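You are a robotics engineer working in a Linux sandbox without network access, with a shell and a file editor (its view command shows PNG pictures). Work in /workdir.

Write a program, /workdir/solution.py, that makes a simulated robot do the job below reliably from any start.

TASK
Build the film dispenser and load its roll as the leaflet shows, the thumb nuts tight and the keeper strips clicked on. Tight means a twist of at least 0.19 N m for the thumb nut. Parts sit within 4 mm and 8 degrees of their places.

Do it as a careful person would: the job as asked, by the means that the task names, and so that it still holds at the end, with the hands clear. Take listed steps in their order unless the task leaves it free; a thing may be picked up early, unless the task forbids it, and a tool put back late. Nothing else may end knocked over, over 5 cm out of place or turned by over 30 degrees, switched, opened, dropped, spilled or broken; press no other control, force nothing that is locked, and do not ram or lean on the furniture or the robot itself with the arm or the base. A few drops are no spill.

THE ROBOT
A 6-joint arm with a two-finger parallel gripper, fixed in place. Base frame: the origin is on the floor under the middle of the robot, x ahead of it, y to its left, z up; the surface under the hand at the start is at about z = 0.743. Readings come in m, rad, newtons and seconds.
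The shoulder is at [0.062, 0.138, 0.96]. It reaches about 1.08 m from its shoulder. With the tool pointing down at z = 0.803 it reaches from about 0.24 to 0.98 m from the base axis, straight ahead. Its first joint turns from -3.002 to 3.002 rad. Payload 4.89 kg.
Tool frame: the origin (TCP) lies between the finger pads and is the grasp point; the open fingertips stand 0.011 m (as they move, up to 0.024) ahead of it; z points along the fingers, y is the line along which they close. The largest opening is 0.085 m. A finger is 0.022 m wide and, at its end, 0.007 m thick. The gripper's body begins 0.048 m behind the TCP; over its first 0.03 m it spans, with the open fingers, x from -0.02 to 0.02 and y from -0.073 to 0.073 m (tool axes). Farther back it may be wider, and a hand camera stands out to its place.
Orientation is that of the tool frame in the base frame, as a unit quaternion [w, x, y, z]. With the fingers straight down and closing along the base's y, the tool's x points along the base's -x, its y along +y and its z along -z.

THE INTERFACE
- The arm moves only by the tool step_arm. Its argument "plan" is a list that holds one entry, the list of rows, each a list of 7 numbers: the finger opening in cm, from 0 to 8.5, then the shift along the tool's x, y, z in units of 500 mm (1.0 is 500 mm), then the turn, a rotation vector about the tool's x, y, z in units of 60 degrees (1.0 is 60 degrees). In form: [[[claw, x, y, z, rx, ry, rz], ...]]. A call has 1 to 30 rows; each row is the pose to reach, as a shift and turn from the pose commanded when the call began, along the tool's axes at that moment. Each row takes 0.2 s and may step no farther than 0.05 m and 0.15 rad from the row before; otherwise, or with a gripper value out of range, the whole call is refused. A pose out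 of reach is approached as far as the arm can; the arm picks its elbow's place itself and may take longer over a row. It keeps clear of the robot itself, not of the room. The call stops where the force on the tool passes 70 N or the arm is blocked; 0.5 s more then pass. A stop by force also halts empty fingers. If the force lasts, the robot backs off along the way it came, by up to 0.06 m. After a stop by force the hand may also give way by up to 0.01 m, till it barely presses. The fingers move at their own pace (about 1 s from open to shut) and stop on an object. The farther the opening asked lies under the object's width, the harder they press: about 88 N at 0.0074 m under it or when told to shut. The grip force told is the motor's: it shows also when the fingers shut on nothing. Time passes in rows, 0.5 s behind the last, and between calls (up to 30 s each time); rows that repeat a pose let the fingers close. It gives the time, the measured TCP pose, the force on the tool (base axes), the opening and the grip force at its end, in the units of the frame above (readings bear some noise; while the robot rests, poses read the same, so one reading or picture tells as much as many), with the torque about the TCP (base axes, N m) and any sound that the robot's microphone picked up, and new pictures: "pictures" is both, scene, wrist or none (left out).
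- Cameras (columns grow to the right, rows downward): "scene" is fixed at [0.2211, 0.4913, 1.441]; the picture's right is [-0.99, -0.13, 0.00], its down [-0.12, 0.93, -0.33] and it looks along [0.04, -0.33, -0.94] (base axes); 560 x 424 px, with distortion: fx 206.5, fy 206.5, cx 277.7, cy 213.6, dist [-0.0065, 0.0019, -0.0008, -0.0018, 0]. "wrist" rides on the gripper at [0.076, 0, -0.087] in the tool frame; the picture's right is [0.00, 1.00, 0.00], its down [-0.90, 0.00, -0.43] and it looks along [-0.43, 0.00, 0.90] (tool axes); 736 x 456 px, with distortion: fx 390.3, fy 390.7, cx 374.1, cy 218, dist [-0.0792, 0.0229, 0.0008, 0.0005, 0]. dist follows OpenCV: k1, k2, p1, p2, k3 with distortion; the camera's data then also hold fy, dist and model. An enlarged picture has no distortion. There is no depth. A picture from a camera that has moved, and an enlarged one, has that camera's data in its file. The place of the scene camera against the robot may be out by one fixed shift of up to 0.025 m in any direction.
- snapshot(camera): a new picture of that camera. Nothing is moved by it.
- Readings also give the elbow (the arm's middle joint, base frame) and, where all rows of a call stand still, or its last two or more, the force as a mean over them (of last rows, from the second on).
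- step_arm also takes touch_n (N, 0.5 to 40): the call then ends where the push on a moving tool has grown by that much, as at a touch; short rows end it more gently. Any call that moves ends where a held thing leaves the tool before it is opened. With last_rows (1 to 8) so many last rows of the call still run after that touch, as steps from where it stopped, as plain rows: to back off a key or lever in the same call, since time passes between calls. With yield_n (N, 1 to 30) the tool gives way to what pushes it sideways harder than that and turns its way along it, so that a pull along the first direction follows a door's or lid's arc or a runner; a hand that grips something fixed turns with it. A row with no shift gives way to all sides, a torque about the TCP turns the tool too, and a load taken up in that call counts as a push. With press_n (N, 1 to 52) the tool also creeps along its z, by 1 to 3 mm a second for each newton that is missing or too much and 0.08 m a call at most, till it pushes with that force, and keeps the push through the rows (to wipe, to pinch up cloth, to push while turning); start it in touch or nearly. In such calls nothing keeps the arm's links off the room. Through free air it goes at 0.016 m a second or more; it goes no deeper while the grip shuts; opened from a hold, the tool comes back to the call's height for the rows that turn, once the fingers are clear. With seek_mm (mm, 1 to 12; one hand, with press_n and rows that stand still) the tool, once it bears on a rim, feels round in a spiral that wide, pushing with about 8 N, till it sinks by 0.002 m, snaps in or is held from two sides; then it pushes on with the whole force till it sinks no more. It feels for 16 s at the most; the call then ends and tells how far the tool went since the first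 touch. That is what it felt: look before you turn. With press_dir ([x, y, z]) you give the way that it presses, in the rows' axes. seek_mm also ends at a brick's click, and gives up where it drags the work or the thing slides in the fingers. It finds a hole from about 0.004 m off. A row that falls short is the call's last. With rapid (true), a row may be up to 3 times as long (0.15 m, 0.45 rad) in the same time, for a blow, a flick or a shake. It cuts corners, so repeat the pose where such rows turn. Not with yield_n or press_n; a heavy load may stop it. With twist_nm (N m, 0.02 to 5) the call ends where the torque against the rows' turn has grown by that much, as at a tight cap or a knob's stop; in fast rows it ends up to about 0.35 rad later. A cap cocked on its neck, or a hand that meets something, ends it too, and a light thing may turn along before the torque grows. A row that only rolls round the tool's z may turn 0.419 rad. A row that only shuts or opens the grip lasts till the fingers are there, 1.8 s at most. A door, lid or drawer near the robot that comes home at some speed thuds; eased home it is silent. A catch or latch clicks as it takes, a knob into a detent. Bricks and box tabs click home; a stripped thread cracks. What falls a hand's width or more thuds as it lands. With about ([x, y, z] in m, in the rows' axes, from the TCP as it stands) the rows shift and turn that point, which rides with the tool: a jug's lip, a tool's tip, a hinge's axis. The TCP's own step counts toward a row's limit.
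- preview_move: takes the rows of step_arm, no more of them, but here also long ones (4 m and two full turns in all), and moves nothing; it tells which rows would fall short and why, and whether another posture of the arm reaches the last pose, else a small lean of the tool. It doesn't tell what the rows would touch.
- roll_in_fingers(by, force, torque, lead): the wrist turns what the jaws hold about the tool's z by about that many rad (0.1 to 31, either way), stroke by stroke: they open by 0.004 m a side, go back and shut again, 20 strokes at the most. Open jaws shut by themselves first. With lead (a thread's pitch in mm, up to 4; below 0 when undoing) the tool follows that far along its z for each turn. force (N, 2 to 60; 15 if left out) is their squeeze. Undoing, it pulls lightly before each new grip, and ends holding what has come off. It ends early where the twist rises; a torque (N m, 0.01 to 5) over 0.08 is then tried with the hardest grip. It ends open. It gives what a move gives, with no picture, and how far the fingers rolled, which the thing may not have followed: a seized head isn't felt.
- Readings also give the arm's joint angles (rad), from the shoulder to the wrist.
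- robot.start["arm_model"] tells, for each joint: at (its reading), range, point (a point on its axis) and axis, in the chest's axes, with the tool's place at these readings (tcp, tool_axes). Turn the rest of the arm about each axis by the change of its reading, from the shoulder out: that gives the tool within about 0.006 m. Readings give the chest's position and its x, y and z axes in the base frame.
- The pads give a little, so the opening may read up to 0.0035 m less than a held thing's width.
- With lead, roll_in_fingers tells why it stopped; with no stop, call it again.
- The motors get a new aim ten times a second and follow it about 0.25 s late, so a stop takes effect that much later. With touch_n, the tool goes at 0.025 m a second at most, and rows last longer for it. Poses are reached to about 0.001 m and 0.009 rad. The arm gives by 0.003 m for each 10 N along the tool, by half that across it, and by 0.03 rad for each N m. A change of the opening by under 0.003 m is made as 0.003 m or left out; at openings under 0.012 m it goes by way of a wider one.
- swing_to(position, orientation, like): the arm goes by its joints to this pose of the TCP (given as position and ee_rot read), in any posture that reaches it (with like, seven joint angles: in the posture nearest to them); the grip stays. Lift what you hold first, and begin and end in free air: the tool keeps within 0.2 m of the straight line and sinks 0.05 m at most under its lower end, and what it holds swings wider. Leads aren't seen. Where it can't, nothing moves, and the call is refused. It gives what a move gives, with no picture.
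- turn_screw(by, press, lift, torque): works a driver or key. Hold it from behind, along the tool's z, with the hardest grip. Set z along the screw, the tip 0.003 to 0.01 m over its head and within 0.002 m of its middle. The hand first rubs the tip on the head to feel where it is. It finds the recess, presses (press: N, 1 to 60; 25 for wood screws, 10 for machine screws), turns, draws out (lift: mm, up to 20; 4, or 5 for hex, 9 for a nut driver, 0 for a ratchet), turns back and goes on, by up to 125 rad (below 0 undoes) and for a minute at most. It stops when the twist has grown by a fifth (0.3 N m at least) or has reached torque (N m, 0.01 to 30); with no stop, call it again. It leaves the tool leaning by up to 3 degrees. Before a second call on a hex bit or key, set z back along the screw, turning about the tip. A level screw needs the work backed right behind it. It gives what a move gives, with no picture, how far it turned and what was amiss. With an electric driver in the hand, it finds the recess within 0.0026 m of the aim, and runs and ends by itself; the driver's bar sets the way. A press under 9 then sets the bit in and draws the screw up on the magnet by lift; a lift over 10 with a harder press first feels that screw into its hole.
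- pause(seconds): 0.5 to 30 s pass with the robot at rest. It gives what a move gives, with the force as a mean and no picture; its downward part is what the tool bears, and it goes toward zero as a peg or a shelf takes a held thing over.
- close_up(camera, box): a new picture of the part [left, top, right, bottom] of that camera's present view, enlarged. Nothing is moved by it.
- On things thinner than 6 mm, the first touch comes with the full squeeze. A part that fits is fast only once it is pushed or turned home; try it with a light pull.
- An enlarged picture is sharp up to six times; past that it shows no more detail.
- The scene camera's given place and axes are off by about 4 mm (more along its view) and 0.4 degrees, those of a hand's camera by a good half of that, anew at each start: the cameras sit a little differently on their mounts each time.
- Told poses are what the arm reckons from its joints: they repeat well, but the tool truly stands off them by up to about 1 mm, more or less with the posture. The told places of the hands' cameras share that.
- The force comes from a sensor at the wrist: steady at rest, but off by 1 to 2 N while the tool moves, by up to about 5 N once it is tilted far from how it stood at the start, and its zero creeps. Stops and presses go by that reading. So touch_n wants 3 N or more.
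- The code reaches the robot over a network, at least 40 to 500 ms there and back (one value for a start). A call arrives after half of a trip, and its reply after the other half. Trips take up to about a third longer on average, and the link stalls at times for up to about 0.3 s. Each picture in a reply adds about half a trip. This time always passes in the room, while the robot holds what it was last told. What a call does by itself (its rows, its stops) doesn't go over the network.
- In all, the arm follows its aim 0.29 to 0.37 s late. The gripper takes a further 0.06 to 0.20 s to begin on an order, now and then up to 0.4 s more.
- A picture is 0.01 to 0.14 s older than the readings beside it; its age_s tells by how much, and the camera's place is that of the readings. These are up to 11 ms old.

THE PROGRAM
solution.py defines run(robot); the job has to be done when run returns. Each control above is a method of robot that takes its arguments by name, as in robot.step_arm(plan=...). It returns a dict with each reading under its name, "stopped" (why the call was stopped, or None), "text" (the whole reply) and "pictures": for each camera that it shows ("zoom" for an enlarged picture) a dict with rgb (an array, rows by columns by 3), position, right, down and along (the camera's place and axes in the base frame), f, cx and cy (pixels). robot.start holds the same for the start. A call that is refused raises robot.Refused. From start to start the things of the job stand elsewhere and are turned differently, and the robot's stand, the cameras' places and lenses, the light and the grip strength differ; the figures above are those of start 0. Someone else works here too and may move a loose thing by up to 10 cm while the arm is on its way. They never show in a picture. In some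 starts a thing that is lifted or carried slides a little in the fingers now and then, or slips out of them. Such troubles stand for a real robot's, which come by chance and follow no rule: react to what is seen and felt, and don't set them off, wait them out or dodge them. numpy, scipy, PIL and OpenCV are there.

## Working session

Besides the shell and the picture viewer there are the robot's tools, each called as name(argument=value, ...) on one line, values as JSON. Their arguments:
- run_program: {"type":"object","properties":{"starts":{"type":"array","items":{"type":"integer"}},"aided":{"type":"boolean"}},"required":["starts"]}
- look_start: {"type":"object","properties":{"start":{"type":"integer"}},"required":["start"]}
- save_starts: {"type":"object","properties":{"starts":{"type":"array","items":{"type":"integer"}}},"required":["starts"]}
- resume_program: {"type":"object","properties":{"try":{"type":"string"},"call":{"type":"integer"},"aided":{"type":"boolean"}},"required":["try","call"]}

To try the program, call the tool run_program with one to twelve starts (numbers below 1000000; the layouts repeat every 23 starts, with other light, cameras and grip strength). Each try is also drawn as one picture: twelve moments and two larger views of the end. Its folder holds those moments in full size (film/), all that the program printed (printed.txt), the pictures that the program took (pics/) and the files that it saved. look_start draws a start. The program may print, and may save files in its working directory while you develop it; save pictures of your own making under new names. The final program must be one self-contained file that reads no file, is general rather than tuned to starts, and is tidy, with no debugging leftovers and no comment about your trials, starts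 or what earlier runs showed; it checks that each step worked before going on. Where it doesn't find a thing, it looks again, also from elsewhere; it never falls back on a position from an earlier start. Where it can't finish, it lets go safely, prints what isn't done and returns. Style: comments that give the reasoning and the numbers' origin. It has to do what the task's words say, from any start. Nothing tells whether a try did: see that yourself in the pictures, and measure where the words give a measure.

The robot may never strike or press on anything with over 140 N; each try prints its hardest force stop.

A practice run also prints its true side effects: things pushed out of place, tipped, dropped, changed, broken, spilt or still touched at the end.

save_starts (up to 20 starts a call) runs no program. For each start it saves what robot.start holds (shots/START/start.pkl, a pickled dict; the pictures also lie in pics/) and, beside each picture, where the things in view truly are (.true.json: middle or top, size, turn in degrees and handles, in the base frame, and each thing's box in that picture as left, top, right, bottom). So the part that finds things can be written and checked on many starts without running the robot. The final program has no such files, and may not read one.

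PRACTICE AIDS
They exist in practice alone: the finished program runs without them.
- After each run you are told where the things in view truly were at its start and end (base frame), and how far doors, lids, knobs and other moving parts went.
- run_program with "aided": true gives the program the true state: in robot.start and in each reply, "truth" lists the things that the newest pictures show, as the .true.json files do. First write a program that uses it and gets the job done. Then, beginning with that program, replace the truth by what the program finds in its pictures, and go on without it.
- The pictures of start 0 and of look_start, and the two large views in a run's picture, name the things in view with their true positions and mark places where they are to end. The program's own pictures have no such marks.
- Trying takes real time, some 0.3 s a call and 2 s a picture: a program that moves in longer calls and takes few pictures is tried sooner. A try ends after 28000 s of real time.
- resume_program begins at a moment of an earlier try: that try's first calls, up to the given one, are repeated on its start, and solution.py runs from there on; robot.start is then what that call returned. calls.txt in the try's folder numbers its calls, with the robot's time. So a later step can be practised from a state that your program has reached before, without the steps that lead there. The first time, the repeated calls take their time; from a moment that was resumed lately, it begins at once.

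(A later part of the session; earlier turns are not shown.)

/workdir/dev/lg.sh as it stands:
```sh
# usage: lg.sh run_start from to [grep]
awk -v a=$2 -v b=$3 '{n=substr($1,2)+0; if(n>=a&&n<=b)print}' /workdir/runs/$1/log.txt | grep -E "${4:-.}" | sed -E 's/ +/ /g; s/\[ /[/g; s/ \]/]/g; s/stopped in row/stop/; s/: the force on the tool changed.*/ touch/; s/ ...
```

run_program(starts=[5,6,9,12,14,15,16,17,18,19,21,22], aided=true)

```text
start 5: the program ran to its end; ended at 1454 s after 727 calls; force stops 0; side effects: none; picture: runs/028_start5/film.png
truly, at the start (base frame, m): dispenser base middle [0.704, 0.384, 0.748], turned -35.0 degrees; side cheek middle [0.519, 0.621, 0.755], turned 133.0 degrees; side cheek middle [0.655, 0.78, 0.755], turned 104.0 degrees; cradle roller middle [0.964, 0.192, 0.753], turned -37.0 degrees; guide bar middle [0.891, 0.024, 0.738], turned 124.0 degrees; cradle roller middle [0.996, 0.235, 0.753], turned -37.0 degrees; guide bar middle [0.935, 0.153, 0.747], turned -37.0 degrees; narrow film roll middle [1.048, 0.36, 0.758], turned -119.0 degrees; dish post middle [0.345, 0.533, 0.751], turned -139.0 degrees; cup dish middle [0.391, 0.467, 0.743], turned 46.0 degrees; thumb nut middle [0.309, 0.707, 0.74], turned -73.0 degrees; thumb nut middle [0.313, 0.613, 0.74], turned -116.0 degrees; thumb nut middle [0.43, 0.386, 0.74], turned 175.0 degrees; thumb nut middle [0.39, 0.568, 0.74], turned 45.0 degrees; keeper strip middle [0.575, 0.561, 0.738], turned 147.0 degrees; keeper strip middle [0.622, 0.249, 0.738], turned 53.0 degrees
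truly, at the end (base frame, m): dispenser base middle [0.703, 0.384, 0.748], turned -35.0 degrees; side cheek middle [0.624, 0.489, 0.766], turned 145.0 degrees; side cheek middle [0.83, 0.346, 0.766], turned -35.0 degrees; cradle roller middle [0.739, 0.435, 0.769], turned -35.0 degrees; guide bar middle [0.759, 0.462, 0.776], turned 145.0 degrees; cradle roller middle [0.715, 0.4, 0.769], turned -35.0 degrees; guide bar middle [0.855, 0.256, 0.738], turned -120.0 degrees; narrow film roll middle [1.048, 0.36, 0.758], turned -119.0 degrees; dish post middle [0.345, 0.533, 0.751], turned -139.0 degrees; cup dish middle [0.391, 0.467, 0.743], turned 46.0 degrees; thumb nut middle [0.822, 0.307, 0.757], turned -173.0 degrees; thumb nut middle [0.863, 0.366, 0.757], turned 143.0 degrees; thumb nut middle [0.631, 0.527, 0.757], turned 128.0 degrees; thumb nut middle [0.591, 0.468, 0.757], turned -38.0 degrees; keeper strip middle [0.575, 0.561, 0.738], turned 147.0 degrees; keeper strip middle [0.622, 0.249, 0.738], turned 53.0 degrees
rear left nut: the nut has been moved
rear bar: it doesn't seem to be in its place
rear bar: the bar is not where it seemed to be
rear bar: it doesn't seem to be in its place
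rear bar: the fingers met something
rear bar: it doesn't seem to be in its place
rear bar: it doesn't seem to be in its place
rear bar: the bar is not where it seemed to be
rear bar: it doesn't seem to be in its place
rear bar: the bar is not where it seemed to be
rear bar: it doesn't seem to be in its place
rear bar: giving up
Not done: rear bar, front bar, left keeper, right keeper, film roll, post, dish
calls 727 clock 1453.4 wall 1598 cpu 262

start 6: the program ran to its end; ended at 1698 s after 699 calls; force stops 0; side effects: fd bar is still touched; picture: runs/028_start6/film.png
truly, at the start (base frame, m): dispenser base middle [0.585, 0.418, 0.75], turned -45.0 degrees; side cheek middle [0.285, 0.558, 0.757], turned 127.0 degrees; side cheek middle [0.514, 0.757, 0.757], turned -65.0 degrees; cradle roller middle [0.817, 0.17, 0.755], turned -27.0 degrees; guide bar middle [0.764, 0.048, 0.74], turned 158.0 degrees; cradle roller middle [0.843, 0.22, 0.755], turned -27.0 degrees; guide bar middle [0.793, 0.123, 0.749], turned -27.0 degrees; narrow film roll middle [1.009, 0.361, 0.757], turned -8.0 degrees; dish post middle [0.447, 0.581, 0.753], turned -170.0 degrees; cup dish middle [0.292, 0.75, 0.746], turned 74.0 degrees; thumb nut middle [0.574, 0.657, 0.742], turned -105.0 degrees; thumb nut middle [0.236, 0.633, 0.742], turned 176.0 degrees; thumb nut middle [0.621, 0.608, 0.742], turned -171.0 degrees; thumb nut middle [0.136, 0.672, 0.742], turned -152.0 degrees; keeper strip middle [0.358, 0.39, 0.74], turned 53.0 degrees; keeper strip middle [0.486, 0.276, 0.74], turned -117.0 degrees
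truly, at the end (base frame, m): dispenser base middle [0.584, 0.419, 0.75], turned -45.0 degrees; side cheek middle [0.522, 0.538, 0.769], turned 136.0 degrees; side cheek middle [0.705, 0.359, 0.769], turned -44.0 degrees; cradle roller middle [0.629, 0.465, 0.772], turned -44.0 degrees; guide bar middle [0.565, 0.418, 0.813], turned 135.0 degrees; cradle roller middle [0.598, 0.433, 0.772], turned -45.0 degrees; guide bar middle [0.653, 0.489, 0.779], turned -44.0 degrees; narrow film roll middle [1.009, 0.361, 0.757], turned -8.0 degrees; dish post middle [0.447, 0.581, 0.753], turned -170.0 degrees; cup dish middle [0.292, 0.75, 0.746], turned 74.0 degrees; thumb nut middle [0.536, 0.575, 0.759], turned 42.0 degrees; thumb nut middle [0.486, 0.524, 0.759], turned -48.0 degrees; thumb nut middle [0.691, 0.322, 0.759], turned -54.0 degrees; thumb nut middle [0.741, 0.374, 0.759], turned -54.0 degrees; keeper strip middle [0.358, 0.39, 0.74], turned 53.0 degrees; keeper strip middle [0.486, 0.276, 0.74], turned -117.0 degrees
rear left nut: the nut has been moved
rear bar: the fingers met something
rear bar: it doesn't seem to be in its place
rear bar: the fingers met something
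rear bar: it doesn't seem to be in its place
rear bar: the bar has been moved
front bar: it doesn't seem to be in its place
front bar: the bar slipped out of the fingers
front bar: the bar has been moved
front bar: it didn't go into its place
front bar: the part can't be set down
front bar: the part can't be set down
front bar: the part can't be set down
front bar: the part can't be set down
front bar: the part can't be set down
front bar: the part can't be set down
front bar: giving up
the part can't be set down
Not done: front bar, left keeper, right keeper, film roll, post, dish
calls 699 clock 1697.9 wall 1882 cpu 336

start 9: the program ran to its end; ended at 1278 s after 717 calls; force stops 0; side effects: fd keeper is still touched; picture: runs/028_start9/film.png
truly, at the start (base frame, m): dispenser base middle [0.666, 0.344, 0.753], turned 123.0 degrees; side cheek middle [0.552, 0.547, 0.76], turned 141.0 degrees; side cheek middle [0.396, 0.687, 0.76], turned -47.0 degrees; cradle roller middle [0.808, 0.105, 0.759], turned -50.0 degrees; guide bar middle [0.612, 0.124, 0.744], turned -54.0 degrees; cradle roller middle [0.852, 0.143, 0.759], turned -50.0 degrees; guide bar middle [0.798, -0.067, 0.744], turned -155.0 degrees; narrow film roll middle [1.006, 0.306, 0.759], turned -174.0 degrees; dish post middle [0.302, 0.509, 0.756], turned 38.0 degrees; cup dish middle [0.345, 0.444, 0.749], turned 162.0 degrees; thumb nut middle [0.264, 0.677, 0.747], turned -25.0 degrees; thumb nut middle [0.432, 0.807, 0.747], turned -67.0 degrees; thumb nut middle [0.437, 0.483, 0.747], turned -89.0 degrees; thumb nut middle [0.296, 0.572, 0.747], turned -66.0 degrees; keeper strip middle [0.483, 0.312, 0.744], turned 38.0 degrees; keeper strip middle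 [0.615, 0.151, 0.744], turned 35.0 degrees
truly, at the end (base frame, m): dispenser base middle [0.657, 0.341, 0.753], turned 124.0 degrees; side cheek middle [0.561, 0.415, 0.77], turned 125.0 degrees; side cheek middle [0.691, 0.225, 0.77], turned -56.0 degrees; cradle roller middle [0.61, 0.309, 0.773], turned -56.0 degrees; guide bar middle [0.669, 0.348, 0.779], turned -56.0 degrees; cradle roller middle [0.644, 0.331, 0.773], turned -56.0 degrees; guide bar middle [0.579, 0.31, 0.785], turned 129.0 degrees; narrow film roll middle [1.006, 0.306, 0.759], turned -174.0 degrees; dish post middle [0.302, 0.509, 0.756], turned 38.0 degrees; cup dish middle [0.345, 0.444, 0.749], turned 162.0 degrees; thumb nut middle [0.58, 0.445, 0.762], turned 127.0 degrees; thumb nut middle [0.527, 0.409, 0.762], turned 139.0 degrees; keeper strip middle [0.578, 0.393, 0.801], turned 125.0 degrees; keeper strip middle [0.676, 0.248, 0.794], turned 124.0 degrees; leaflet middle [0.833, 0.585, 0.881], turned -55.0 degrees; roller rest middle [0.823, 0.119, 0.745], turned -50.0 degrees
rear bar: the bar slipped out of the fingers
right keeper: it didn't go into its place
right keeper: it didn't go into its place
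right keeper: it didn't go into its place
right keeper: the part can't be set down
right keeper: the part can't be set down
right keeper: the part can't be set down
right keeper: the part can't be set down
right keeper: the part can't be set down
right keeper: the part can't be set down
right keeper: the part can't be set down
right keeper: giving up
the part can't be set down
Not done: right keeper, film roll, post, dish
calls 717 clock 1278.1 wall 1429 cpu 126

start 12: the program ran to its end; ended at 1257 s after 639 calls; force stops 0; side effects: none; picture: runs/028_start12/film.png
truly, at the start (base frame, m): dispenser base middle [0.683, 0.222, 0.756], turned -49.0 degrees; side cheek middle [0.556, 0.463, 0.762], turned -56.0 degrees; side cheek middle [0.462, 0.56, 0.762], turned -66.0 degrees; cradle roller middle [0.888, 0.029, 0.761], turned -50.0 degrees; guide bar middle [0.715, -0.011, 0.747], turned 136.0 degrees; cradle roller middle [0.932, 0.066, 0.761], turned -50.0 degrees; guide bar middle [0.848, -0.005, 0.756], turned -50.0 degrees; narrow film roll middle [0.972, 0.224, 0.762], turned 28.0 degrees; dish post middle [0.398, 0.676, 0.759], turned 137.0 degrees; cup dish middle [0.257, 0.513, 0.752], turned 113.0 degrees; thumb nut middle [0.354, 0.314, 0.749], turned -160.0 degrees; thumb nut middle [0.425, 0.44, 0.749], turned 156.0 degrees; thumb nut middle [0.468, 0.321, 0.749], turned -49.0 degrees; thumb nut middle [0.313, 0.343, 0.749], turned 20.0 degrees; keeper strip middle [0.472, 0.21, 0.747], turned -129.0 degrees; keeper strip middle [0.626, 0.039, 0.747], turned 14.0 degrees
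truly, at the end (base frame, m): dispenser base middle [0.684, 0.22, 0.756], turned -49.0 degrees; side cheek middle [0.639, 0.328, 0.772], turned 131.0 degrees; side cheek middle [0.785, 0.159, 0.772], turned -49.0 degrees; cradle roller middle [0.727, 0.256, 0.775], turned -49.0 degrees; guide bar middle [0.75, 0.276, 0.781], turned 131.0 degrees; cradle roller middle [0.698, 0.23, 0.775], turned -49.0 degrees; guide bar middle [0.675, 0.211, 0.781], turned -49.0 degrees; narrow film roll middle [0.712, 0.243, 0.8], turned -49.0 degrees; dish post middle [0.633, 0.175, 0.769], turned 75.0 degrees; cup dish middle [0.633, 0.176, 0.792], turned 65.0 degrees; thumb nut middle [0.653, 0.36, 0.764], turned -18.0 degrees; thumb nut middle [0.818, 0.17, 0.764], turned -88.0 degrees; thumb nut middle [0.77, 0.128, 0.764], turned 54.0 degrees; thumb nut middle [0.605, 0.318, 0.764], turned 143.0 degrees; keeper strip middle [0.656, 0.309, 0.795], turned -49.0 degrees; keeper strip middle [0.768, 0.179, 0.795], turned 131.0 degrees
The dispenser is built and loaded.
calls 639 clock 1257.2 wall 1221 cpu 126

start 14: the program ran to its end; ended at 1614 s after 695 calls; force stops 0; side effects: none; picture: runs/028_start14/film.png
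truly, at the start (base frame, m): dispenser base middle [0.668, 0.339, 0.747], turned -40.0 degrees; side cheek middle [0.504, 0.474, 0.754], turned 142.0 degrees; side cheek middle [0.428, 0.718, 0.754], turned 20.0 degrees; cradle roller middle [0.981, 0.041, 0.751], turned 130.0 degrees; guide bar middle [0.786, 0.178, 0.738], turned 44.0 degrees; cradle roller middle [0.967, 0.162, 0.754], turned -36.0 degrees; guide bar middle [0.815, 0.008, 0.738], turned 156.0 degrees; narrow film roll middle [1.073, 0.274, 0.757], turned -152.0 degrees; dish post middle [0.303, 0.461, 0.75], turned 115.0 degrees; cup dish middle [0.396, 0.386, 0.743], turned -138.0 degrees; thumb nut middle [0.567, 0.563, 0.74], turned -88.0 degrees; thumb nut middle [0.367, 0.598, 0.74], turned 116.0 degrees; thumb nut middle [0.436, 0.568, 0.74], turned 14.0 degrees; thumb nut middle [0.313, 0.525, 0.74], turned 102.0 degrees; keeper strip middle [0.505, 0.25, 0.738], turned 44.0 degrees; keeper strip middle [0.639, 0.134, 0.738], turned 52.0 degrees
truly, at the end (base frame, m): dispenser base middle [0.677, 0.349, 0.747], turned -39.0 degrees; side cheek middle [0.61, 0.456, 0.765], turned 140.0 degrees; side cheek middle [0.795, 0.303, 0.765], turned -40.0 degrees; cradle roller middle [0.69, 0.362, 0.768], turned 141.0 degrees; guide bar middle [0.786, 0.178, 0.738], turned 44.0 degrees; cradle roller middle [0.716, 0.396, 0.768], turned -40.0 degrees; guide bar middle [0.738, 0.42, 0.774], turned 141.0 degrees; narrow film roll middle [1.072, 0.274, 0.757], turned -152.0 degrees; dish post middle [0.303, 0.461, 0.75], turned 115.0 degrees; cup dish middle [0.396, 0.386, 0.743], turned -138.0 degrees; thumb nut middle [0.785, 0.267, 0.756], turned -150.0 degrees; thumb nut middle [0.828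, 0.32, 0.756], turned 56.0 degrees; thumb nut middle [0.619, 0.492, 0.756], turned -15.0 degrees; thumb nut middle [0.576, 0.439, 0.756], turned 63.0 degrees; keeper strip middle [0.505, 0.25, 0.738], turned 44.0 degrees; keeper strip middle [0.639, 0.134, 0.738], turned 52.0 degrees
right cheek: the cheek slipped out of the fingers
rear right nut: the nut slipped out of the fingers
rear bar: it doesn't seem to be in its place
rear bar: the fingers met something
rear bar: the fingers met something
rear bar: it doesn't seem to be in its place
rear bar: it doesn't seem to be in its place
rear bar: it doesn't seem to be in its place
rear bar: the bar has been moved
rear bar: the bar has been moved
rear bar: the fingers met something
rear bar: the bar has been moved
rear bar: giving up
Not done: rear bar, front bar, left keeper, right keeper, film roll, post, dish
calls 695 clock 1613.2 wall 1908 cpu 455

start 15: the program ran to its end; ended at 1256 s after 671 calls; force stops 0; side effects: none; picture: runs/028_start15/film.png
truly, at the start (base frame, m): dispenser base middle [0.574, 0.412, 0.755], turned -44.0 degrees; side cheek middle [0.453, 0.63, 0.762], turned 126.0 degrees; side cheek middle [0.331, 0.759, 0.762], turned 167.0 degrees; cradle roller middle [0.793, 0.218, 0.762], turned -47.0 degrees; guide bar middle [0.636, 0.157, 0.746], turned -41.0 degrees; cradle roller middle [0.834, 0.257, 0.762], turned -47.0 degrees; guide bar middle [0.765, 0.132, 0.756], turned 121.0 degrees; narrow film roll middle [1.004, 0.268, 0.762], turned 100.0 degrees; dish post middle [0.233, 0.549, 0.758], turned 2.0 degrees; cup dish middle [0.231, 0.651, 0.751], turned -54.0 degrees; thumb nut middle [0.643, 0.566, 0.748], turned 10.0 degrees; thumb nut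 middle [0.325, 0.567, 0.748], turned -50.0 degrees; thumb nut middle [0.434, 0.728, 0.748], turned 67.0 degrees; thumb nut middle [0.275, 0.464, 0.748], turned -3.0 degrees; keeper strip middle [0.455, 0.297, 0.746], turned -107.0 degrees; keeper strip middle [0.597, 0.143, 0.746], turned 44.0 degrees
truly, at the end (base frame, m): dispenser base middle [0.573, 0.412, 0.755], turned -44.0 degrees; side cheek middle [0.513, 0.525, 0.773], turned 136.0 degrees; side cheek middle [0.686, 0.358, 0.773], turned -44.0 degrees; guide bar middle [0.563, 0.402, 0.782], turned 136.0 degrees; cradle roller middle [0.585, 0.425, 0.776], turned -44.0 degrees; guide bar middle [0.636, 0.479, 0.782], turned 136.0 degrees; narrow film roll middle [0.6, 0.441, 0.803], turned 136.0 degrees; dish post middle [0.522, 0.36, 0.769], turned -26.0 degrees; cup dish middle [0.522, 0.36, 0.794], turned -83.0 degrees; thumb nut middle [0.526, 0.559, 0.764], turned 116.0 degrees; thumb nut middle [0.674, 0.322, 0.764], turned -24.0 degrees; thumb nut middle [0.721, 0.371, 0.764], turned 102.0 degrees; thumb nut middle [0.479, 0.51, 0.764], turned 87.0 degrees; keeper strip middle [0.533, 0.505, 0.798], turned -44.0 degrees; keeper strip middle [0.666, 0.377, 0.798], turned 136.0 degrees; leaflet middle [0.725, 0.721, 0.878], turned -41.0 degrees
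right keeper: it doesn't seem to be in its place
right keeper: the base has been moved
The dispenser is built and loaded.
calls 671 clock 1255.7 wall 1267 cpu 142

start 16: the program ran to its end; ended at 1535 s after 778 calls; force stops 0; side effects: fd keeper is still touched; picture: runs/028_start16/film.png
truly, at the start (base frame, m): dispenser base middle [0.699, 0.414, 0.749], turned -42.0 degrees; side cheek middle [0.578, 0.642, 0.756], turned 148.0 degrees; side cheek middle [0.446, 0.743, 0.756], turned -157.0 degrees; cradle roller middle [0.941, 0.163, 0.756], turned -53.0 degrees; guide bar middle [0.848, 0.082, 0.751], turned -65.0 degrees; cradle roller middle [0.99, 0.199, 0.756], turned -53.0 degrees; guide bar middle [0.895, 0.128, 0.75], turned -53.0 degrees; narrow film roll middle [1.093, 0.183, 0.765], turned -54.0 degrees; dish post middle [0.444, 0.587, 0.752], turned -179.0 degrees; cup dish middle [0.482, 0.501, 0.745], turned 87.0 degrees; thumb nut middle [0.726, 0.638, 0.742], turned -142.0 degrees; thumb nut middle [0.675, 0.776, 0.742], turned -100.0 degrees; thumb nut middle [0.288, 0.603, 0.742], turned 8.0 degrees; thumb nut middle [0.358, 0.598, 0.742], turned -7.0 degrees; keeper strip middle [0.518, 0.358, 0.74], turned 46.0 degrees; keeper strip middle [0.678, 0.233, 0.74], turned 55.0 degrees
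truly, at the end (base frame, m): dispenser base middle [0.678, 0.407, 0.749], turned -57.0 degrees; side cheek middle [0.647, 0.524, 0.766], turned 123.0 degrees; side cheek middle [0.774, 0.33, 0.766], turned -57.0 degrees; cradle roller middle [0.728, 0.437, 0.769], turned -57.0 degrees; guide bar middle [0.668, 0.399, 0.775], turned 123.0 degrees; cradle roller middle [0.694, 0.415, 0.769], turned -57.0 degrees; guide bar middle [0.754, 0.454, 0.775], turned -57.0 degrees; narrow film roll middle [1.093, 0.183, 0.765], turned -54.0 degrees; dish post middle [0.444, 0.587, 0.752], turned -179.0 degrees; cup dish middle [0.478, 0.506, 0.745], turned 86.0 degrees; thumb nut middle [0.753, 0.301, 0.758], turned 48.0 degrees; thumb nut middle [0.808, 0.337, 0.758], turned 100.0 degrees; thumb nut middle [0.666, 0.554, 0.758], turned -179.0 degrees; thumb nut middle [0.611, 0.518, 0.758], turned 149.0 degrees; keeper strip middle [0.662, 0.502, 0.79], turned 123.0 degrees; keeper strip middle [0.759, 0.348, 0.796], turned -57.0 degrees
front left nut: the base has been moved
right keeper: no grip was found to fit it in
right keeper: it didn't go into its place
right keeper: the part can't be set down
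right keeper: the part can't be set down
right keeper: the part can't be set down
right keeper: the part can't be set down
right keeper: the part can't be set down
right keeper: the part can't be set down
right keeper: the part can't be set down
right keeper: the part can't be set down
right keeper: giving up
the part can't be set down
Not done: right keeper, film roll, post, dish
calls 778 clock 1534.9 wall 1538 cpu 154

start 17: the program ran to its end; ended at 1936 s after 800 calls; force stops 0; side effects: none; picture: runs/028_start17/film.png
truly, at the start (base frame, m): dispenser base middle [0.648, 0.358, 0.757], turned -38.0 degrees; side cheek middle [0.519, 0.567, 0.765], turned -31.0 degrees; side cheek middle [0.417, 0.665, 0.765], turned 48.0 degrees; cradle roller middle [0.885, 0.151, 0.763], turned -39.0 degrees; guide bar middle [0.763, 0.06, 0.748], turned -58.0 degrees; cradle roller middle [0.92, 0.194, 0.763], turned -39.0 degrees; guide bar middle [0.853, 0.11, 0.757], turned -39.0 degrees; narrow film roll middle [0.991, 0.373, 0.764], turned 141.0 degrees; dish post middle [0.296, 0.542, 0.761], turned -59.0 degrees; cup dish middle [0.384, 0.444, 0.753], turned -41.0 degrees; thumb nut middle [0.66, 0.552, 0.75], turned -150.0 degrees; thumb nut middle [0.353, 0.586, 0.75], turned 47.0 degrees; thumb nut middle [0.541, 0.693, 0.75], turned -100.0 degrees; keeper strip middle [0.47, 0.315, 0.748], turned 50.0 degrees; keeper strip middle [0.462, 0.268, 0.748], turned 47.0 degrees
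truly, at the end (base frame, m): dispenser base middle [0.654, 0.367, 0.757], turned -40.0 degrees; side cheek middle [0.585, 0.477, 0.776], turned 141.0 degrees; side cheek middle [0.774, 0.319, 0.776], turned -39.0 degrees; cradle roller middle [0.665, 0.381, 0.779], turned -40.0 degrees; guide bar middle [0.646, 0.356, 0.785], turned 140.0 degrees; cradle roller middle [0.694, 0.414, 0.779], turned -40.0 degrees; guide bar middle [0.714, 0.44, 0.785], turned -40.0 degrees; narrow film roll middle [0.679, 0.398, 0.806], turned 140.0 degrees; dish post middle [0.606, 0.309, 0.772], turned -101.0 degrees; cup dish middle [0.606, 0.31, 0.797], turned -65.0 degrees; thumb nut middle [0.551, 0.459, 0.767], turned -66.0 degrees; thumb nut middle [0.808, 0.337, 0.767], turned 81.0 degrees; thumb nut middle [0.764, 0.283, 0.767], turned 103.0 degrees; thumb nut middle [0.595, 0.513, 0.767], turned -57.0 degrees; keeper strip middle [0.752, 0.337, 0.801], turned 141.0 degrees; keeper strip middle [0.607, 0.459, 0.801], turned 141.0 degrees
front left nut: the nut slipped out of the fingers
rear roller: the roller slipped out of the fingers
rear bar: it doesn't seem to be in its place
rear bar: the fingers met something
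rear bar: the fingers met something
The dispenser is built and loaded.
calls 800 clock 1934.8 wall 2060 cpu 424

start 18: the program ran to its end; ended at 1544 s after 745 calls; force stops 0; side effects: none; picture: runs/028_start18/film.png
truly, at the start (base frame, m): dispenser base middle [0.717, 0.339, 0.759], turned -42.0 degrees; side cheek middle [0.579, 0.585, 0.766], turned -124.0 degrees; side cheek middle [0.501, 0.737, 0.766], turned -166.0 degrees; cradle roller middle [0.916, 0.113, 0.765], turned -40.0 degrees; guide bar middle [0.702, 0.131, 0.75], turned -40.0 degrees; cradle roller middle [0.95, 0.154, 0.765], turned -40.0 degrees; guide bar middle [0.978, 0.304, 0.75], turned -41.0 degrees; narrow film roll middle [0.991, 0.203, 0.775], turned -40.0 degrees; dish post middle [0.321, 0.508, 0.762], turned -71.0 degrees; cup dish middle [0.377, 0.439, 0.755], turned 110.0 degrees; keeper strip middle [0.546, 0.265, 0.75], turned 53.0 degrees; keeper strip middle [0.703, 0.076, 0.75], turned -127.0 degrees
truly, at the end (base frame, m): dispenser base middle [0.713, 0.339, 0.759], turned -43.0 degrees; side cheek middle [0.821, 0.289, 0.776], turned -43.0 degrees; side cheek middle [0.655, 0.443, 0.776], turned 138.0 degrees; cradle roller middle [0.752, 0.38, 0.779], turned -43.0 degrees; guide bar middle [0.773, 0.402, 0.785], turned -43.0 degrees; cradle roller middle [0.725, 0.351, 0.779], turned -43.0 degrees; guide bar middle [0.705, 0.329, 0.785], turned -43.0 degrees; narrow film roll middle [0.738, 0.366, 0.804], turned -43.0 degrees; dish post middle [0.666, 0.288, 0.772], turned -98.0 degrees; cup dish middle [0.665, 0.288, 0.796], turned 82.0 degrees; thumb nut middle [0.622, 0.429, 0.768], turned -162.0 degrees; thumb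 nut middle [0.81, 0.256, 0.768], turned -79.0 degrees; thumb nut middle [0.853, 0.303, 0.768], turned -165.0 degrees; thumb nut middle [0.666, 0.476, 0.768], turned 26.0 degrees; keeper strip middle [0.802, 0.306, 0.799], turned 137.0 degrees; keeper strip middle [0.675, 0.426, 0.799], turned -42.0 degrees
rear left nut: the nut has been moved
rear bar: it doesn't seem to be in its place
rear bar: the bar is not where it seemed to be
rear bar: it doesn't seem to be in its place
rear bar: it doesn't seem to be in its place
right keeper: it doesn't seem to be in its place
The dispenser is built and loaded.
calls 745 clock 1544.2 wall 1701 cpu 230

start 19: the program ran to its end; ended at 1459 s after 678 calls; force stops 0; side effects: none; picture: runs/028_start19/film.png
truly, at the start (base frame, m): dispenser base middle [0.665, 0.316, 0.751], turned -50.0 degrees; side cheek middle [0.559, 0.553, 0.758], turned 145.0 degrees; side cheek middle [0.313, 0.577, 0.758], turned -67.0 degrees; cradle roller middle [0.685, 0.021, 0.746], turned -67.0 degrees; guide bar middle [0.777, 0.005, 0.75], turned -44.0 degrees; cradle roller middle [0.962, 0.107, 0.756], turned 140.0 degrees; guide bar middle [0.81, 0.04, 0.75], turned -44.0 degrees; narrow film roll middle [1.05, 0.162, 0.757], turned -82.0 degrees; dish post middle [0.407, 0.712, 0.754], turned -116.0 degrees; cup dish middle [0.37, 0.345, 0.746], turned 29.0 degrees; thumb nut middle [0.629, 0.664, 0.743], turned 145.0 degrees; thumb nut middle [0.23, 0.497, 0.743], turned 79.0 degrees; thumb nut middle [0.564, 0.178, 0.743], turned -150.0 degrees; thumb nut middle [0.297, 0.441, 0.743], turned -143.0 degrees; keeper strip middle [0.49, 0.261, 0.74], turned 39.0 degrees; keeper strip middle [0.622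, 0.07, 0.74], turned 32.0 degrees
truly, at the end (base frame, m): dispenser base middle [0.663, 0.316, 0.751], turned -50.0 degrees; side cheek middle [0.612, 0.441, 0.77], turned 130.0 degrees; side cheek middle [0.777, 0.243, 0.77], turned -51.0 degrees; cradle roller middle [0.677, 0.327, 0.773], turned 130.0 degrees; guide bar middle [0.652, 0.306, 0.78], turned -50.0 degrees; guide bar middle [0.739, 0.379, 0.78], turned -50.0 degrees; narrow film roll middle [0.695, 0.342, 0.802], turned 130.0 degrees; dish post middle [0.603, 0.266, 0.766], turned -171.0 degrees; cup dish middle [0.603, 0.266, 0.793], turned 9.0 degrees; thumb nut middle [0.816, 0.254, 0.76], turned -152.0 degrees; thumb nut middle [0.574, 0.431, 0.76], turned 139.0 degrees; thumb nut middle [0.76, 0.207, 0.76], turned -40.0 degrees; thumb nut middle [0.631, 0.477, 0.76], turned -69.0 degrees; keeper strip middle [0.632, 0.418, 0.796], turned 130.0 degrees; keeper strip middle [0.758, 0.266, 0.796], turned 129.0 degrees; leaflet middle [0.891, 0.516, 0.877], turned -53.0 degrees
left cheek: the cheek slipped out of the fingers
left keeper: the keeper has been moved
post: it doesn't seem to be in its place
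post: the base has been moved
The dispenser is built and loaded.
calls 678 clock 1458.6 wall 1704 cpu 278

start 21: the program ran to its end; ended at 1489 s after 738 calls; force stops 0; side effects: none; picture: runs/028_start21/film.png
truly, at the start (base frame, m): dispenser base middle [0.668, 0.401, 0.751], turned -42.0 degrees; side cheek middle [0.573, 0.654, 0.758], turned -35.0 degrees; side cheek middle [0.469, 0.779, 0.758], turned 121.0 degrees; cradle roller middle [0.865, 0.209, 0.757], turned -38.0 degrees; guide bar middle [0.798, 0.124, 0.752], turned -38.0 degrees; cradle roller middle [0.903, 0.257, 0.757], turned -38.0 degrees; guide bar middle [0.788, 0.099, 0.749], turned 148.0 degrees; narrow film roll middle [1.083, 0.302, 0.757], turned -107.0 degrees; dish post middle [0.402, 0.69, 0.754], turned 94.0 degrees; cup dish middle [0.33, 0.46, 0.748], turned -73.0 degrees; thumb nut middle [0.313, 0.682, 0.745], turned 100.0 degrees; thumb nut middle [0.508, 0.562, 0.745], turned -88.0 degrees; thumb nut middle [0.347, 0.62, 0.745], turned 74.0 degrees; thumb nut middle [0.243, 0.675, 0.745], turned -159.0 degrees; keeper strip middle [0.446, 0.383, 0.742], turned -114.0 degrees; keeper strip middle [0.636, 0.194, 0.742], turned 49.0 degrees
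truly, at the end (base frame, m): dispenser base middle [0.667, 0.401, 0.751], turned -42.0 degrees; side cheek middle [0.608, 0.506, 0.769], turned 138.0 degrees; side cheek middle [0.777, 0.352, 0.769], turned -42.0 degrees; cradle roller middle [0.707, 0.444, 0.771], turned -42.0 degrees; guide bar middle [0.727, 0.466, 0.777], turned -42.0 degrees; cradle roller middle [0.679, 0.414, 0.771], turned -42.0 degrees; guide bar middle [0.659, 0.391, 0.777], turned -42.0 degrees; narrow film roll middle [0.693, 0.428, 0.797], turned 138.0 degrees; dish post middle [0.621, 0.349, 0.765], turned 52.0 degrees; cup dish middle [0.62, 0.349, 0.789], turned -101.0 degrees; thumb nut middle [0.619, 0.539, 0.76], turned 88.0 degrees; thumb nut middle [0.809, 0.365, 0.76], turned -99.0 degrees; thumb nut middle [0.766, 0.318, 0.76], turned 41.0 degrees; thumb nut middle [0.575, 0.491, 0.76], turned -168.0 degrees; keeper strip middle [0.757, 0.37, 0.792], turned -42.0 degrees; keeper strip middle [0.628, 0.488, 0.792], turned 138.0 degrees
right keeper: it doesn't seem to be in its place
right keeper: it can't be fitted in this grip
The dispenser is built and loaded.
calls 738 clock 1488.8 wall 1503 cpu 156

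start 22: the program ran to its end; ended at 1982 s after 1173 calls; force stops 0; side effects: none; picture: runs/028_start22/film.png
truly, at the start (base frame, m): dispenser base middle [0.62, 0.316, 0.753], turned -55.0 degrees; side cheek middle [0.434, 0.494, 0.76], turned 134.0 degrees; side cheek middle [0.453, 0.684, 0.76], turned -26.0 degrees; cradle roller middle [0.657, 0.017, 0.749], turned -39.0 degrees; guide bar middle [0.748, 0.024, 0.755], turned -43.0 degrees; cradle roller middle [0.864, 0.149, 0.76], turned -43.0 degrees; guide bar middle [0.783, 0.061, 0.755], turned -43.0 degrees; narrow film roll middle [0.969, 0.229, 0.764], turned -122.0 degrees; dish post middle [0.354, 0.385, 0.756], turned 161.0 degrees; cup dish middle [0.198, 0.534, 0.75], turned -119.0 degrees; thumb nut middle [0.248, 0.448, 0.747], turned -113.0 degrees; thumb nut middle [0.314, 0.438, 0.747], turned -170.0 degrees; thumb nut middle [0.281, 0.728, 0.747], turned -122.0 degrees; thumb nut middle [0.364, 0.598, 0.747], turned -167.0 degrees; keeper strip middle [0.396, 0.268, 0.744], turned 46.0 degrees; keeper strip middle [0.584, 0.119, 0.744], turned 44.0 degrees
truly, at the end (base frame, m): dispenser base middle [0.606, 0.312, 0.753], turned -53.0 degrees; side cheek middle [0.566, 0.43, 0.771], turned 127.0 degrees; side cheek middle [0.708, 0.242, 0.771], turned -53.0 degrees; cradle roller middle [0.655, 0.348, 0.774], turned -53.0 degrees; guide bar middle [0.68, 0.366, 0.78], turned -53.0 degrees; cradle roller middle [0.622, 0.323, 0.774], turned -53.0 degrees; guide bar middle [0.593, 0.322, 0.777], turned -46.0 degrees; narrow film roll middle [0.969, 0.229, 0.764], turned -122.0 degrees; dish post middle [0.354, 0.385, 0.756], turned 161.0 degrees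; cup dish middle [0.198, 0.534, 0.75], turned -119.0 degrees; thumb nut middle [0.743, 0.25, 0.762], turned 40.0 degrees; thumb nut middle [0.583, 0.461, 0.762], turned 10.0 degrees; thumb nut middle [0.53, 0.421, 0.762], turned 49.0 degrees; thumb nut middle [0.69, 0.21, 0.762], turned -14.0 degrees; keeper strip middle [0.476, 0.504, 0.745], turned -61.0 degrees; keeper strip middle [0.5, 0.584, 0.744], turned 89.0 degrees
rear right nut: the nut has been moved
left keeper: it didn't go into its place
left keeper: it didn't go into its place
left keeper: it didn't go into its place
left keeper: it didn't go into its place
left keeper: it didn't go into its place
left keeper: it didn't go into its place
left keeper: it didn't go into its place
left keeper: it didn't go into its place
left keeper: it didn't go into its place
left keeper: it didn't go into its place
left keeper: giving up
Not done: left keeper, right keeper, film roll, post, dish
calls 1173 clock 1981.9 wall 2280 cpu 182
```

```bash
cd /workdir; for s in 5 6 9 12 14 15 16 17 18 19 21 22; do echo "== $s: $(grep -E 'fit sees_fitted' runs/028_start$s/log.txt | head -22 | awk '{printf "%s %s n%s; ", substr($5,1,3),$6,$8}' | sed 's/0\././g')"; done
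```

```text
== 5: che .79/.84 n326; che .73/.80 n294; nut .80/.90 n59; nut .78/.93 n58; nut .84/.97 n58; nut .86/.98 n58; rol .97/.98 n140; rol .96/.97 n138; bar .85/.90 n131; bar .88/.90 n131; bar .88/.92 n130; bar .86/.91 n132; bar .86/.89 n133; bar .89/.91 n132; 
== 6: che .85/.89 n337; che .86/.86 n299; nut .88/.97 n58; nut .86/1.00 n58; nut .91/.98 n58; nut .91/.98 n58; rol .99/.99 n140; rol .98/.98 n133; bar .83/.92 n128; bar .84/.89 n131; bar .88/.92 n130; bar .79/.84 n134; 
== 9: che .86/.86 n251; che .82/.87 n320; nut .87/1.00 n52; nut .87/.98 n52; nut .85/.98 n52; nut .90/.98 n52; rol 1.00/1.00 n126; rol .98/.98 n121; bar .35/.64 n117; bar .89/.90 n115; kee .84/.91 n150; 
== 12: che .88/.88 n297; che .77/.83 n264; nut .80/.96 n50; nut .87/.98 n52; nut .96/1.00 n50; nut .92/.98 n52; rol .98/.98 n120; rol .96/.96 n121; bar .91/.95 n116; bar .89/.93 n115; kee .82/.95 n142; kee .68/.81 n141; rol .94/.96 n156; pos .79/.95 n39; dis .95/.99 n222; che 1.00/1.00 n11; che 1.00/1.00 n40; nut .00/.00 n0; nut .90/.95 n21; nut .73/.76 n37; nut .65/.70 n37; rol .95/.95 n41; 
== 14: che .86/.88 n321; che .81/.84 n277; nut .85/.94 n53; nut .89/.96 n53; nut .94/1.00 n53; nut .89/.98 n54; rol .98/.98 n134; rol .97/.97 n129; bar .46/.85 n125; bar .46/.83 n127; bar .50/.89 n127; bar .87/.88 n123; 
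== 15: che .84/.87 n325; che .88/.88 n282; nut .89/.96 n54; nut .85/.91 n54; nut .93/.95 n55; nut .91/.96 n53; rol .98/.99 n134; rol .98/.98 n133; bar .87/.90 n126; bar .87/.93 n122; kee .96/.96 n163; kee .69/.96 n155; kee .74/.95 n155; rol .96/.99 n161; pos .85/.95 n41; dis .93/.97 n242; che .00/.00 n7; che .85/.85 n39; nut .00/.00 n0; nut .00/.00 n0; nut .68/.70 n37; nut .78/.78 n36; 
== 16: che .84/.86 n322; che .87/.87 n277; nut .92/1.00 n53; nut .94/.98 n53; nut .94/1.00 n53; nut .92/.96 n53; rol .98/.98 n128; rol .99/.99 n128; bar .86/.89 n119; bar .84/.87 n120; kee .94/.94 n156; 
== 17: che .83/.87 n326; che .82/.85 n293; nut .91/1.00 n57; nut .88/.96 n57; nut .95/1.00 n57; nut .89/1.00 n57; rol .96/.97 n132; rol .97/.98 n138; bar .90/.93 n129; bar .76/.79 n126; bar .83/.85 n130; kee .96/.96 n158; kee .66/.93 n158; rol .57/.81 n164; pos .85/.95 n41; dis .93/.98 n250; che .00/.00 n6; che .90/.90 n40; nut .00/.00 n0; nut .00/.00 n0; nut .57/.69 n35; nut .62/.70 n37; 
== 18: che .86/.89 n307; che .77/.82 n273; nut .92/.96 n52; nut .92/.98 n52; nut .90/1.00 n52; nut .90/.94 n52; rol .98/.98 n126; rol .97/.97 n128; bar .88/.91 n118; bar .88/.91 n120; bar .88/.91 n120; bar .88/.91 n123; bar .68/.70 n117; kee .77/.95 n147; kee .62/.77 n149; kee .70/.80 n144; rol .97/.97 n157; pos .85/.95 n40; dis .92/.96 n230; che 1.00/1.00 n10; che .98/.98 n41; nut .00/.00 n0; 
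== 19: che .85/.89 n350; che .88/.88 n308; nut .97/1.00 n59; nut .91/.93 n58; nut .97/1.00 n58; nut .90/.98 n58; rol .99/.99 n135; rol .99/.99 n141; bar .92/.94 n132; bar .82/.84 n127; kee .97/.99 n167; kee .73/.97 n166; rol .88/.98 n168; pos .82/.98 n44; pos .82/.91 n44; dis .93/.97 n260; che .00/.00 n5; che .87/.89 n38; nut .00/.00 n0; nut .00/.00 n0; nut .77/.80 n35; nut .68/.71 n34; 
== 21: che .80/.82 n316; che .83/.83 n272; nut .94/.98 n51; nut .82/.96 n51; nut .94/.98 n52; nut .90/.94 n52; rol .98/.98 n127; rol .98/.98 n127; bar .86/.93 n120; bar .82/.83 n120; kee .88/.95 n154; kee .35/.91 n127; kee .68/.94 n146; rol .95/.97 n155; pos .74/.90 n42; dis .91/.97 n229; che 1.00/1.00 n8; che .80/.80 n40; nut .00/.00 n0; nut .90/1.00 n10; nut .73/.84 n37; nut .65/.65 n37; 
== 22: che .85/.88 n323; che .83/.85 n267; nut .92/.98 n53; nut .96/.96 n53; nut .92/1.00 n53; nut .92/.98 n53; rol .98/.98 n131; rol .98/.98 n131; bar .88/.91 n121; bar .56/.75 n126; 
```

```bash
cd /workdir; grep -n PRINT runs/028_start22/log.txt | head -13 | cut -c1-80; grep -n PRINT runs/028_start9/log.txt | sed -n 8,14p | cut -c1-80
```

```text
32:[78 135s] PRINT left cheek: done
46:[116 198s] PRINT right cheek: done
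73:[169 328s] PRINT rear left nut: done
99:[224 460s] PRINT front left nut: done
105:[232 471s] PRINT rear right nut: the nut has been moved
130:[287 606s] PRINT rear right nut: done
155:[363 786s] PRINT front right nut: done
170:[390 830s] PRINT rear roller: done
184:[422 886s] PRINT front roller: done
199:[448 932s] PRINT rear bar: done
214:[475 981s] PRINT front bar: done
267:[544 1074s] PRINT left keeper: it didn't go into its place
318:[613 1184s] PRINT left keeper: it didn't go into its place
173:[387 788s] PRINT front roller: done
182:[400 810s] PRINT rear bar: the bar slipped out of the fingers
198:[430 860s] PRINT rear bar: done
220:[481 950s] PRINT front bar: done
238:[510 992s] PRINT left keeper: done
282:[579 1084s] PRINT right keeper: it didn't go into its place
336:[648 1190s] PRINT right keeper: it didn't go into its place
```

```bash
cd /workdir; sh dev/lg.sh 028_start22 423 476; echo; sh dev/lg.sh 028_start9 410 482; echo; grep -h 'sees_fitted bar' runs/028_start{5,18}/log.txt | cut -c1-150
```

```text
[426] fit fit_closely bar 0.87/0.89 n 470 [6.3 3.2 6.5 0 0.1 0.4] err [-0.3 0.1 -0.4] tilt 0 pic [424, 424]
[426] fit fit_closely bar 0.62/0.65 n 458 [0.9 1.1 0.6 0 0 1.6] err [-1.7 -0.1 -10.1] tilt 0 pic [424, 424]
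[426] grip bar [747.7 24.1 754.6] r 0.69 cost 2.3 fits 1 lean 28 roll 0.8 open+18 t 1.7
[429] fit last_look bar 0.71/0.90 n 448 [0.3 -0.2 0 0 0 2.] err [-0.4 0.3 -0.4] tilt 0 pic [429, 429]
[431] {'touch_n': 6} [737.5 46.5 773.7] F [-1.2 0.4 0.9] Mz 0.12 w 0.0304 0.1 []
[438] fit locate_held bar 0.88/0.93 n 228 [0.9 -0.3 -0.6 0 -2. -5.5] err [-1.6 1.2 0.7] tilt 29 pic [438]
[438] fit locate_held bar 0.89/0.93 n 226 [0.9 -0.3 -1.5 0.2 -9.7 -5.6] err [-1.6 1.2 1.8] tilt 29 pic [438]
[438] fit locate_base base 0.83/0.94 n 740 [0.2 -0.5 0 0 0 0.4] err [-0.1 -0.5 2.3] tilt 0 pic [438]
[443] {'touch_n': 4.5} [679.6 385.4 801.2] F [-1.2 0.3 1.2] Mz 0.0 w 0.0128 71.6 ['stop 11 touch
[443] lower short 1.5
[448] fit locate_base base 0.79/0.85 n 898 [0.4 0.8 0 0 0 -0.6] err [0.7 -0.3 2.3] tilt 0 pic [448]
[448] fit sees_fitted bar 0.88/0.91 n 121 [1.1 1.1 0.9 1.3 2.3 0.7] err [0.2 0.6 -0.] tilt 23 pic [448]
[448] PRINT rear bar: done
[451] grip bar [790.1 57.4 750.2] r 0.73 cost 0.1 fits 1 lean 0 roll 0.7 open+18 t 0.2
[456] fit fit_closely bar 0.72/0.77 n 464 [-0.9 2.1 4.4 0 -33.5 2.6] err [6.3 -5.8 -0.4] tilt 0 pic [454, 454]
[456] fit fit_closely bar 0.48/0.53 n 460 [-4.8 1.1 0.4 0 0 0.2] err [9.1 -9.8 -10.3] tilt 0 pic [454, 454]
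[456] grip bar [789.3 55.2 754.6] r 0.73 cost 0.1 fits 1 lean 0 roll 0.7 open+18 t 0.2
[459] fit last_look bar 0.78/0.81 n 452 [-0.7 0.1 0 0 0 -0.] err [6.8 -6.4 -0.4] tilt 0 pic [459, 459]
[461] {'touch_n': 6} [773.3 69.6 776.3] F [-1.3 0.2 1.] Mz 0.01 w 0.0304 0.2 []
[467] fit locate_held bar 0.78/0.86 n 210 [0.1 -0.1 -0.9 0 -2.5 -6.2] err [5.8 -8.6 -0.8] tilt 2 pic [467]
[467] fit locate_held bar 0.80/0.88 n 203 [-1.5 -0.1 -2.5 0.1 -15.1 -6.1] err [6.7 -9.9 1.1] tilt 2 pic [467]
[467] fit locate_base base 0.79/0.92 n 775 [-1. -0.2 0 0 0 1.9] err [0 0.4 2.3] tilt 0 pic [467]
[469] {'touch_n': 4.5} [593.8 327.6 814.1] F [-1. 0.1 1.2] Mz 0.01 w 0.0124 70.7 ['stop 6 touch
[469] lower short 14.7
[470] {'press_n': 8, 'seek_mm': 3} [594.2 327.2 798.8] F [-0.1 0.4 1.8] Mz -0.03 w 0.0124 70.0 ['the tool went since the first touch: [0.0002, -0.0002, -0.0147]', 'stop 4
[475] fit locate_base base 0.76/0.87 n 1201 [0.2 -0.1 0 0 0 -2.7] err [0 0.2 2.3] tilt 0 pic [475]
[475] fit sees_fitted bar 0.56/0.75 n 126 [-0.8 0.5 0.1 0.4 10.5 -31.] err [5.9 -9.5 3.2] tilt 15 pic [475]
[475] PRINT front bar: done
[475] grip keeper [395.8 266.2 744.2] r 0.43 cost 0.2 fits 1 lean 0 roll 1.1 open+18 t 0.0
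[475] grip keeper [584.5 119. 744.3] r 0.54 cost 0.5 fits 1 lean 0 roll 0.8 open+11 t 0.0

[411] fit last_look bar 0.73/0.75 n 436 [0 0.2 0 0 0 -4.1] err [20.6 5.6 1.1] tilt 45 pic [411, 411]
[413] {'touch_n': 6} [795. -104.5 766.2] F [0.1 0.3 0.5] Mz -0.01 w 0.03 0.0 []
[419] fit locate_held bar 0.71/0.83 n 214 [0 0.1 -0.5 0 -3.3 0.] err [11.4 -17.6 1.7] tilt 45 pic [419]
[419] fit locate_held bar 0.71/0.82 n 207 [0.1 0 -1.4 0 -21.4 0.4] err [11.4 -17.6 3.] tilt 45 pic [419]
[419] fit locate_base base 0.74/0.93 n 720 [-0.1 -0.4 0 0 0 3.1] err [0.3 1.1 2.9] tilt 0 pic [419]
[424] {'touch_n': 4.5} [577.8 313.8 816.9] F [0.3 0.2 0.] Mz -0.02 w 0.0119 40.5 ['stop 5 touch
[424] lower short 16.8
[425] {'press_n': 8, 'seek_mm': 3} [578.3 311.6 802.9] F [0.4 0.8 0.4] Mz -0.02 w 0.0119 40.6 ['the tool went since the first touch: [0.0, -0.0022, -0.0125]', 'stop 4: it
[430] fit locate_base base 0.75/0.86 n 1284 [0.1 0.3 0 0 0 -1.8] err [0 1.1 2.9] tilt 0 pic [430]
[430] fit sees_fitted bar 0.35/0.64 n 117 [0.9 -1.6 0.3 0 -3.5 -8.1] err [13.5 -15.9 2.6] tilt 47 pic [430]
[430] PRINT rear bar: done
[435] grip bar [613.5 126.9 750.6] r 0.57 cost 5.5 fits 0 lean 0 roll -2.3 open+18 t 2.9
[440] fit fit_closely bar 0.80/0.82 n 450 [-0.1 0 -0.3 0 -7.9 -0.2] err [0.8 1.6 2.1] tilt 45 pic [438, 438]
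[440] fit fit_closely bar 0.78/0.83 n 446 [0.1 0 0.4 0 0 -1.7] err [0.8 1.7 1.6] tilt 45 pic [438, 438]
[440] grip bar [612.8 125.7 745.6] r 0.57 cost 8.7 fits 0 lean 12 roll -2.2 open+6 t 3.9
[444] fit last_look bar 0.85/0.92 n 300 [0.3 0.3 0 0 0 1.7] err [0.4 1.8 1.6] tilt 45 pic [444, 444]
[447] {'touch_n': 6} [650.1 74.3 768.5] F [0 -0.3 0.6] Mz -0.01 w 0.0188 0.0 []
[453] {'touch_n': 4.5} [758.5 -40.6 780.5] F [0.1 -0.1 0.1] Mz -0.02 w 0.0119 41.7 ['stop 7 touch
[453] lower short 12.3
[455] grip bar [789.7 15. 745.2] r 0.73 cost 0.2 fits 1 lean 0 roll -1.2 open+18 t 0.2
[460] fit fit_closely bar 0.83/0.90 n 452 [-1.9 4.8 7.6 0 -132.4 83.7] err [0.8 0.7 1.4] tilt 25 pic [458, 458]
[460] fit fit_closely bar 0.48/0.64 n 442 [0.8 0.3 0.4 0 0 4.4] err [0.9 1.6 -11.4] tilt 25 pic [458, 458]
[460] grip bar [791.8 12.7 758.4] r 0.73 cost 0.3 fits 1 lean 0 roll 1.9 open+18 t 0.2
[463] fit last_look bar 0.85/0.93 n 456 [-0.5 -0.3 0 0 0 4.3] err [0.8 0.1 1.4] tilt 25 pic [463, 463]
[468] {'touch_n': 6} [801.9 30.7 782.5] F [-0.1 0.5 0.6] Mz -0.01 w 0.0304 0.0 []
[474] fit locate_held bar 0.84/0.89 n 262 [0 0.2 -1. -0.3 10.3 -3.6] err [0.1 0.7 1.1] tilt 24 pic [474]
[474] fit locate_held bar 0.85/0.90 n 270 [0.3 0.2 -1.8 -0.7 28.3 -3.5] err [-0.1 1.1 1.5] tilt 24 pic [474]
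[474] fit locate_base base 0.63/0.81 n 904 [-0.1 0.3 0 0 0 0.7] err [-0.2 0.8 2.9] tilt 0 pic [474]
[476] {'touch_n': 4.5} [661.2 371.1 800.6] F [-0.2 -0.3 0.8] Mz -0.02 w 0.0119 40.6 ['stop 10 touch
[476] lower short 1.3
[481] fit locate_base base 0.86/0.91 n 984 [0.3 -0.2 0 0 0 -2.3] err [-0.2 1.1 2.9] tilt 0 pic [481]
[481] fit sees_fitted bar 0.89/0.90 n 115 [-0.8 -0.1 0 -5. -4.4 -2.4] err [0.5 0.6 0.3] tilt 22 pic [481]
[481] PRINT front bar: done
[481] grip keeper [614.7 151.9 745.4] r 0.58 cost 0.1 fits 1 lean 0 roll 1.0 open+18 t 0.1
[481] grip keeper [482.8 313.1 745.4] r 0.53 cost 0.2 fits 1 lean 0 roll 1.3 open+18 t 0.1

[518 1028s]   fit sees_fitted bar 0.85/0.90 n 131 [ 0.8  3.3 -1.1  0.2 -0.6 -0.7] err [ 2.9  2.4 -1.7] tilt 0 pic [518]
[562 1114s]   fit sees_fitted bar 0.88/0.90 n 131 [ 0.7  3.3 -0.8  1.   0.4 -0.6] err [ 2.9  2.7 -1.4] tilt 0 pic [562]
[631 1255s]   fit sees_fitted bar 0.88/0.92 n 130 [ 1.6  3.1 -0.5  6.5  5.3  0.6] err [ 3.   2.9 -1.1] tilt 0 pic [631]
[684 1354s]   fit sees_fitted bar 0.86/0.91 n 132 [ 0.8  3.  -0.9 -2.2 -7.5  8.1] err [ 2.8  3.2 -1.6] tilt 67 pic [684]
[706 1396s]   fit sees_fitted bar 0.86/0.89 n 133 [ 0.8  3.2 -0.6 -4.3 -9.2 10.2] err [ 3.   3.5 -1.2] tilt 67 pic [706]
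[723 1449s]   fit sees_fitted bar 0.89/0.91 n 132 [ 1.3  3.2 -0.5 -3.9 -8.7  8.3] err [ 3.2  2.9 -1.2] tilt 67 pic [723]
[443 954s]   fit sees_fitted bar 0.88/0.91 n 118 [ 1.3  2.9 -0.2  0.7 -2.5 -2. ] err [ 3.4  2.2 -1.3] tilt 0 pic [443]
[467 1040s]   fit sees_fitted bar 0.88/0.91 n 120 [ 1.1  2.9 -0.   2.1 -1.3 -0.6] err [ 3.3  2.2 -1.2] tilt 0 pic [467]
[476 1066s]   fit sees_fitted bar 0.88/0.91 n 120 [ 1.2  2.9  0.3 -0.  -3.7 -1.2] err [ 3.2  2.3 -0.9] tilt 0 pic [476]
[485 1092s]   fit sees_fitted bar 0.88/0.91 n 123 [0.7 2.9 0.  7.3 5.1 5.4] err [ 2.7  2.7 -1.2] tilt 0 pic [485]
[533 1175s]   fit sees_fitted bar 0.68/0.70 n 117 [ 0.9  0.4 -0.6 -1.   1.1  5.2] err [ 0.8  0.5 -1.9] tilt 45 pic [533]
[742 1539s]   fit sees_fitted bar 0.49/0.88 n 78 [  2.2   1.9   0.2   0.    1.9 -17.5] err [ 2.3  1.  -1.2] tilt 0 pic [738]
[742 1539s]   fit sees_fitted bar 0.85/0.99 n 78 [ 1.6  0.   0.1 -0.  -2.6 -2.8] err [ 0.5 -0.1 -1.3] tilt 45 pic [738]
```

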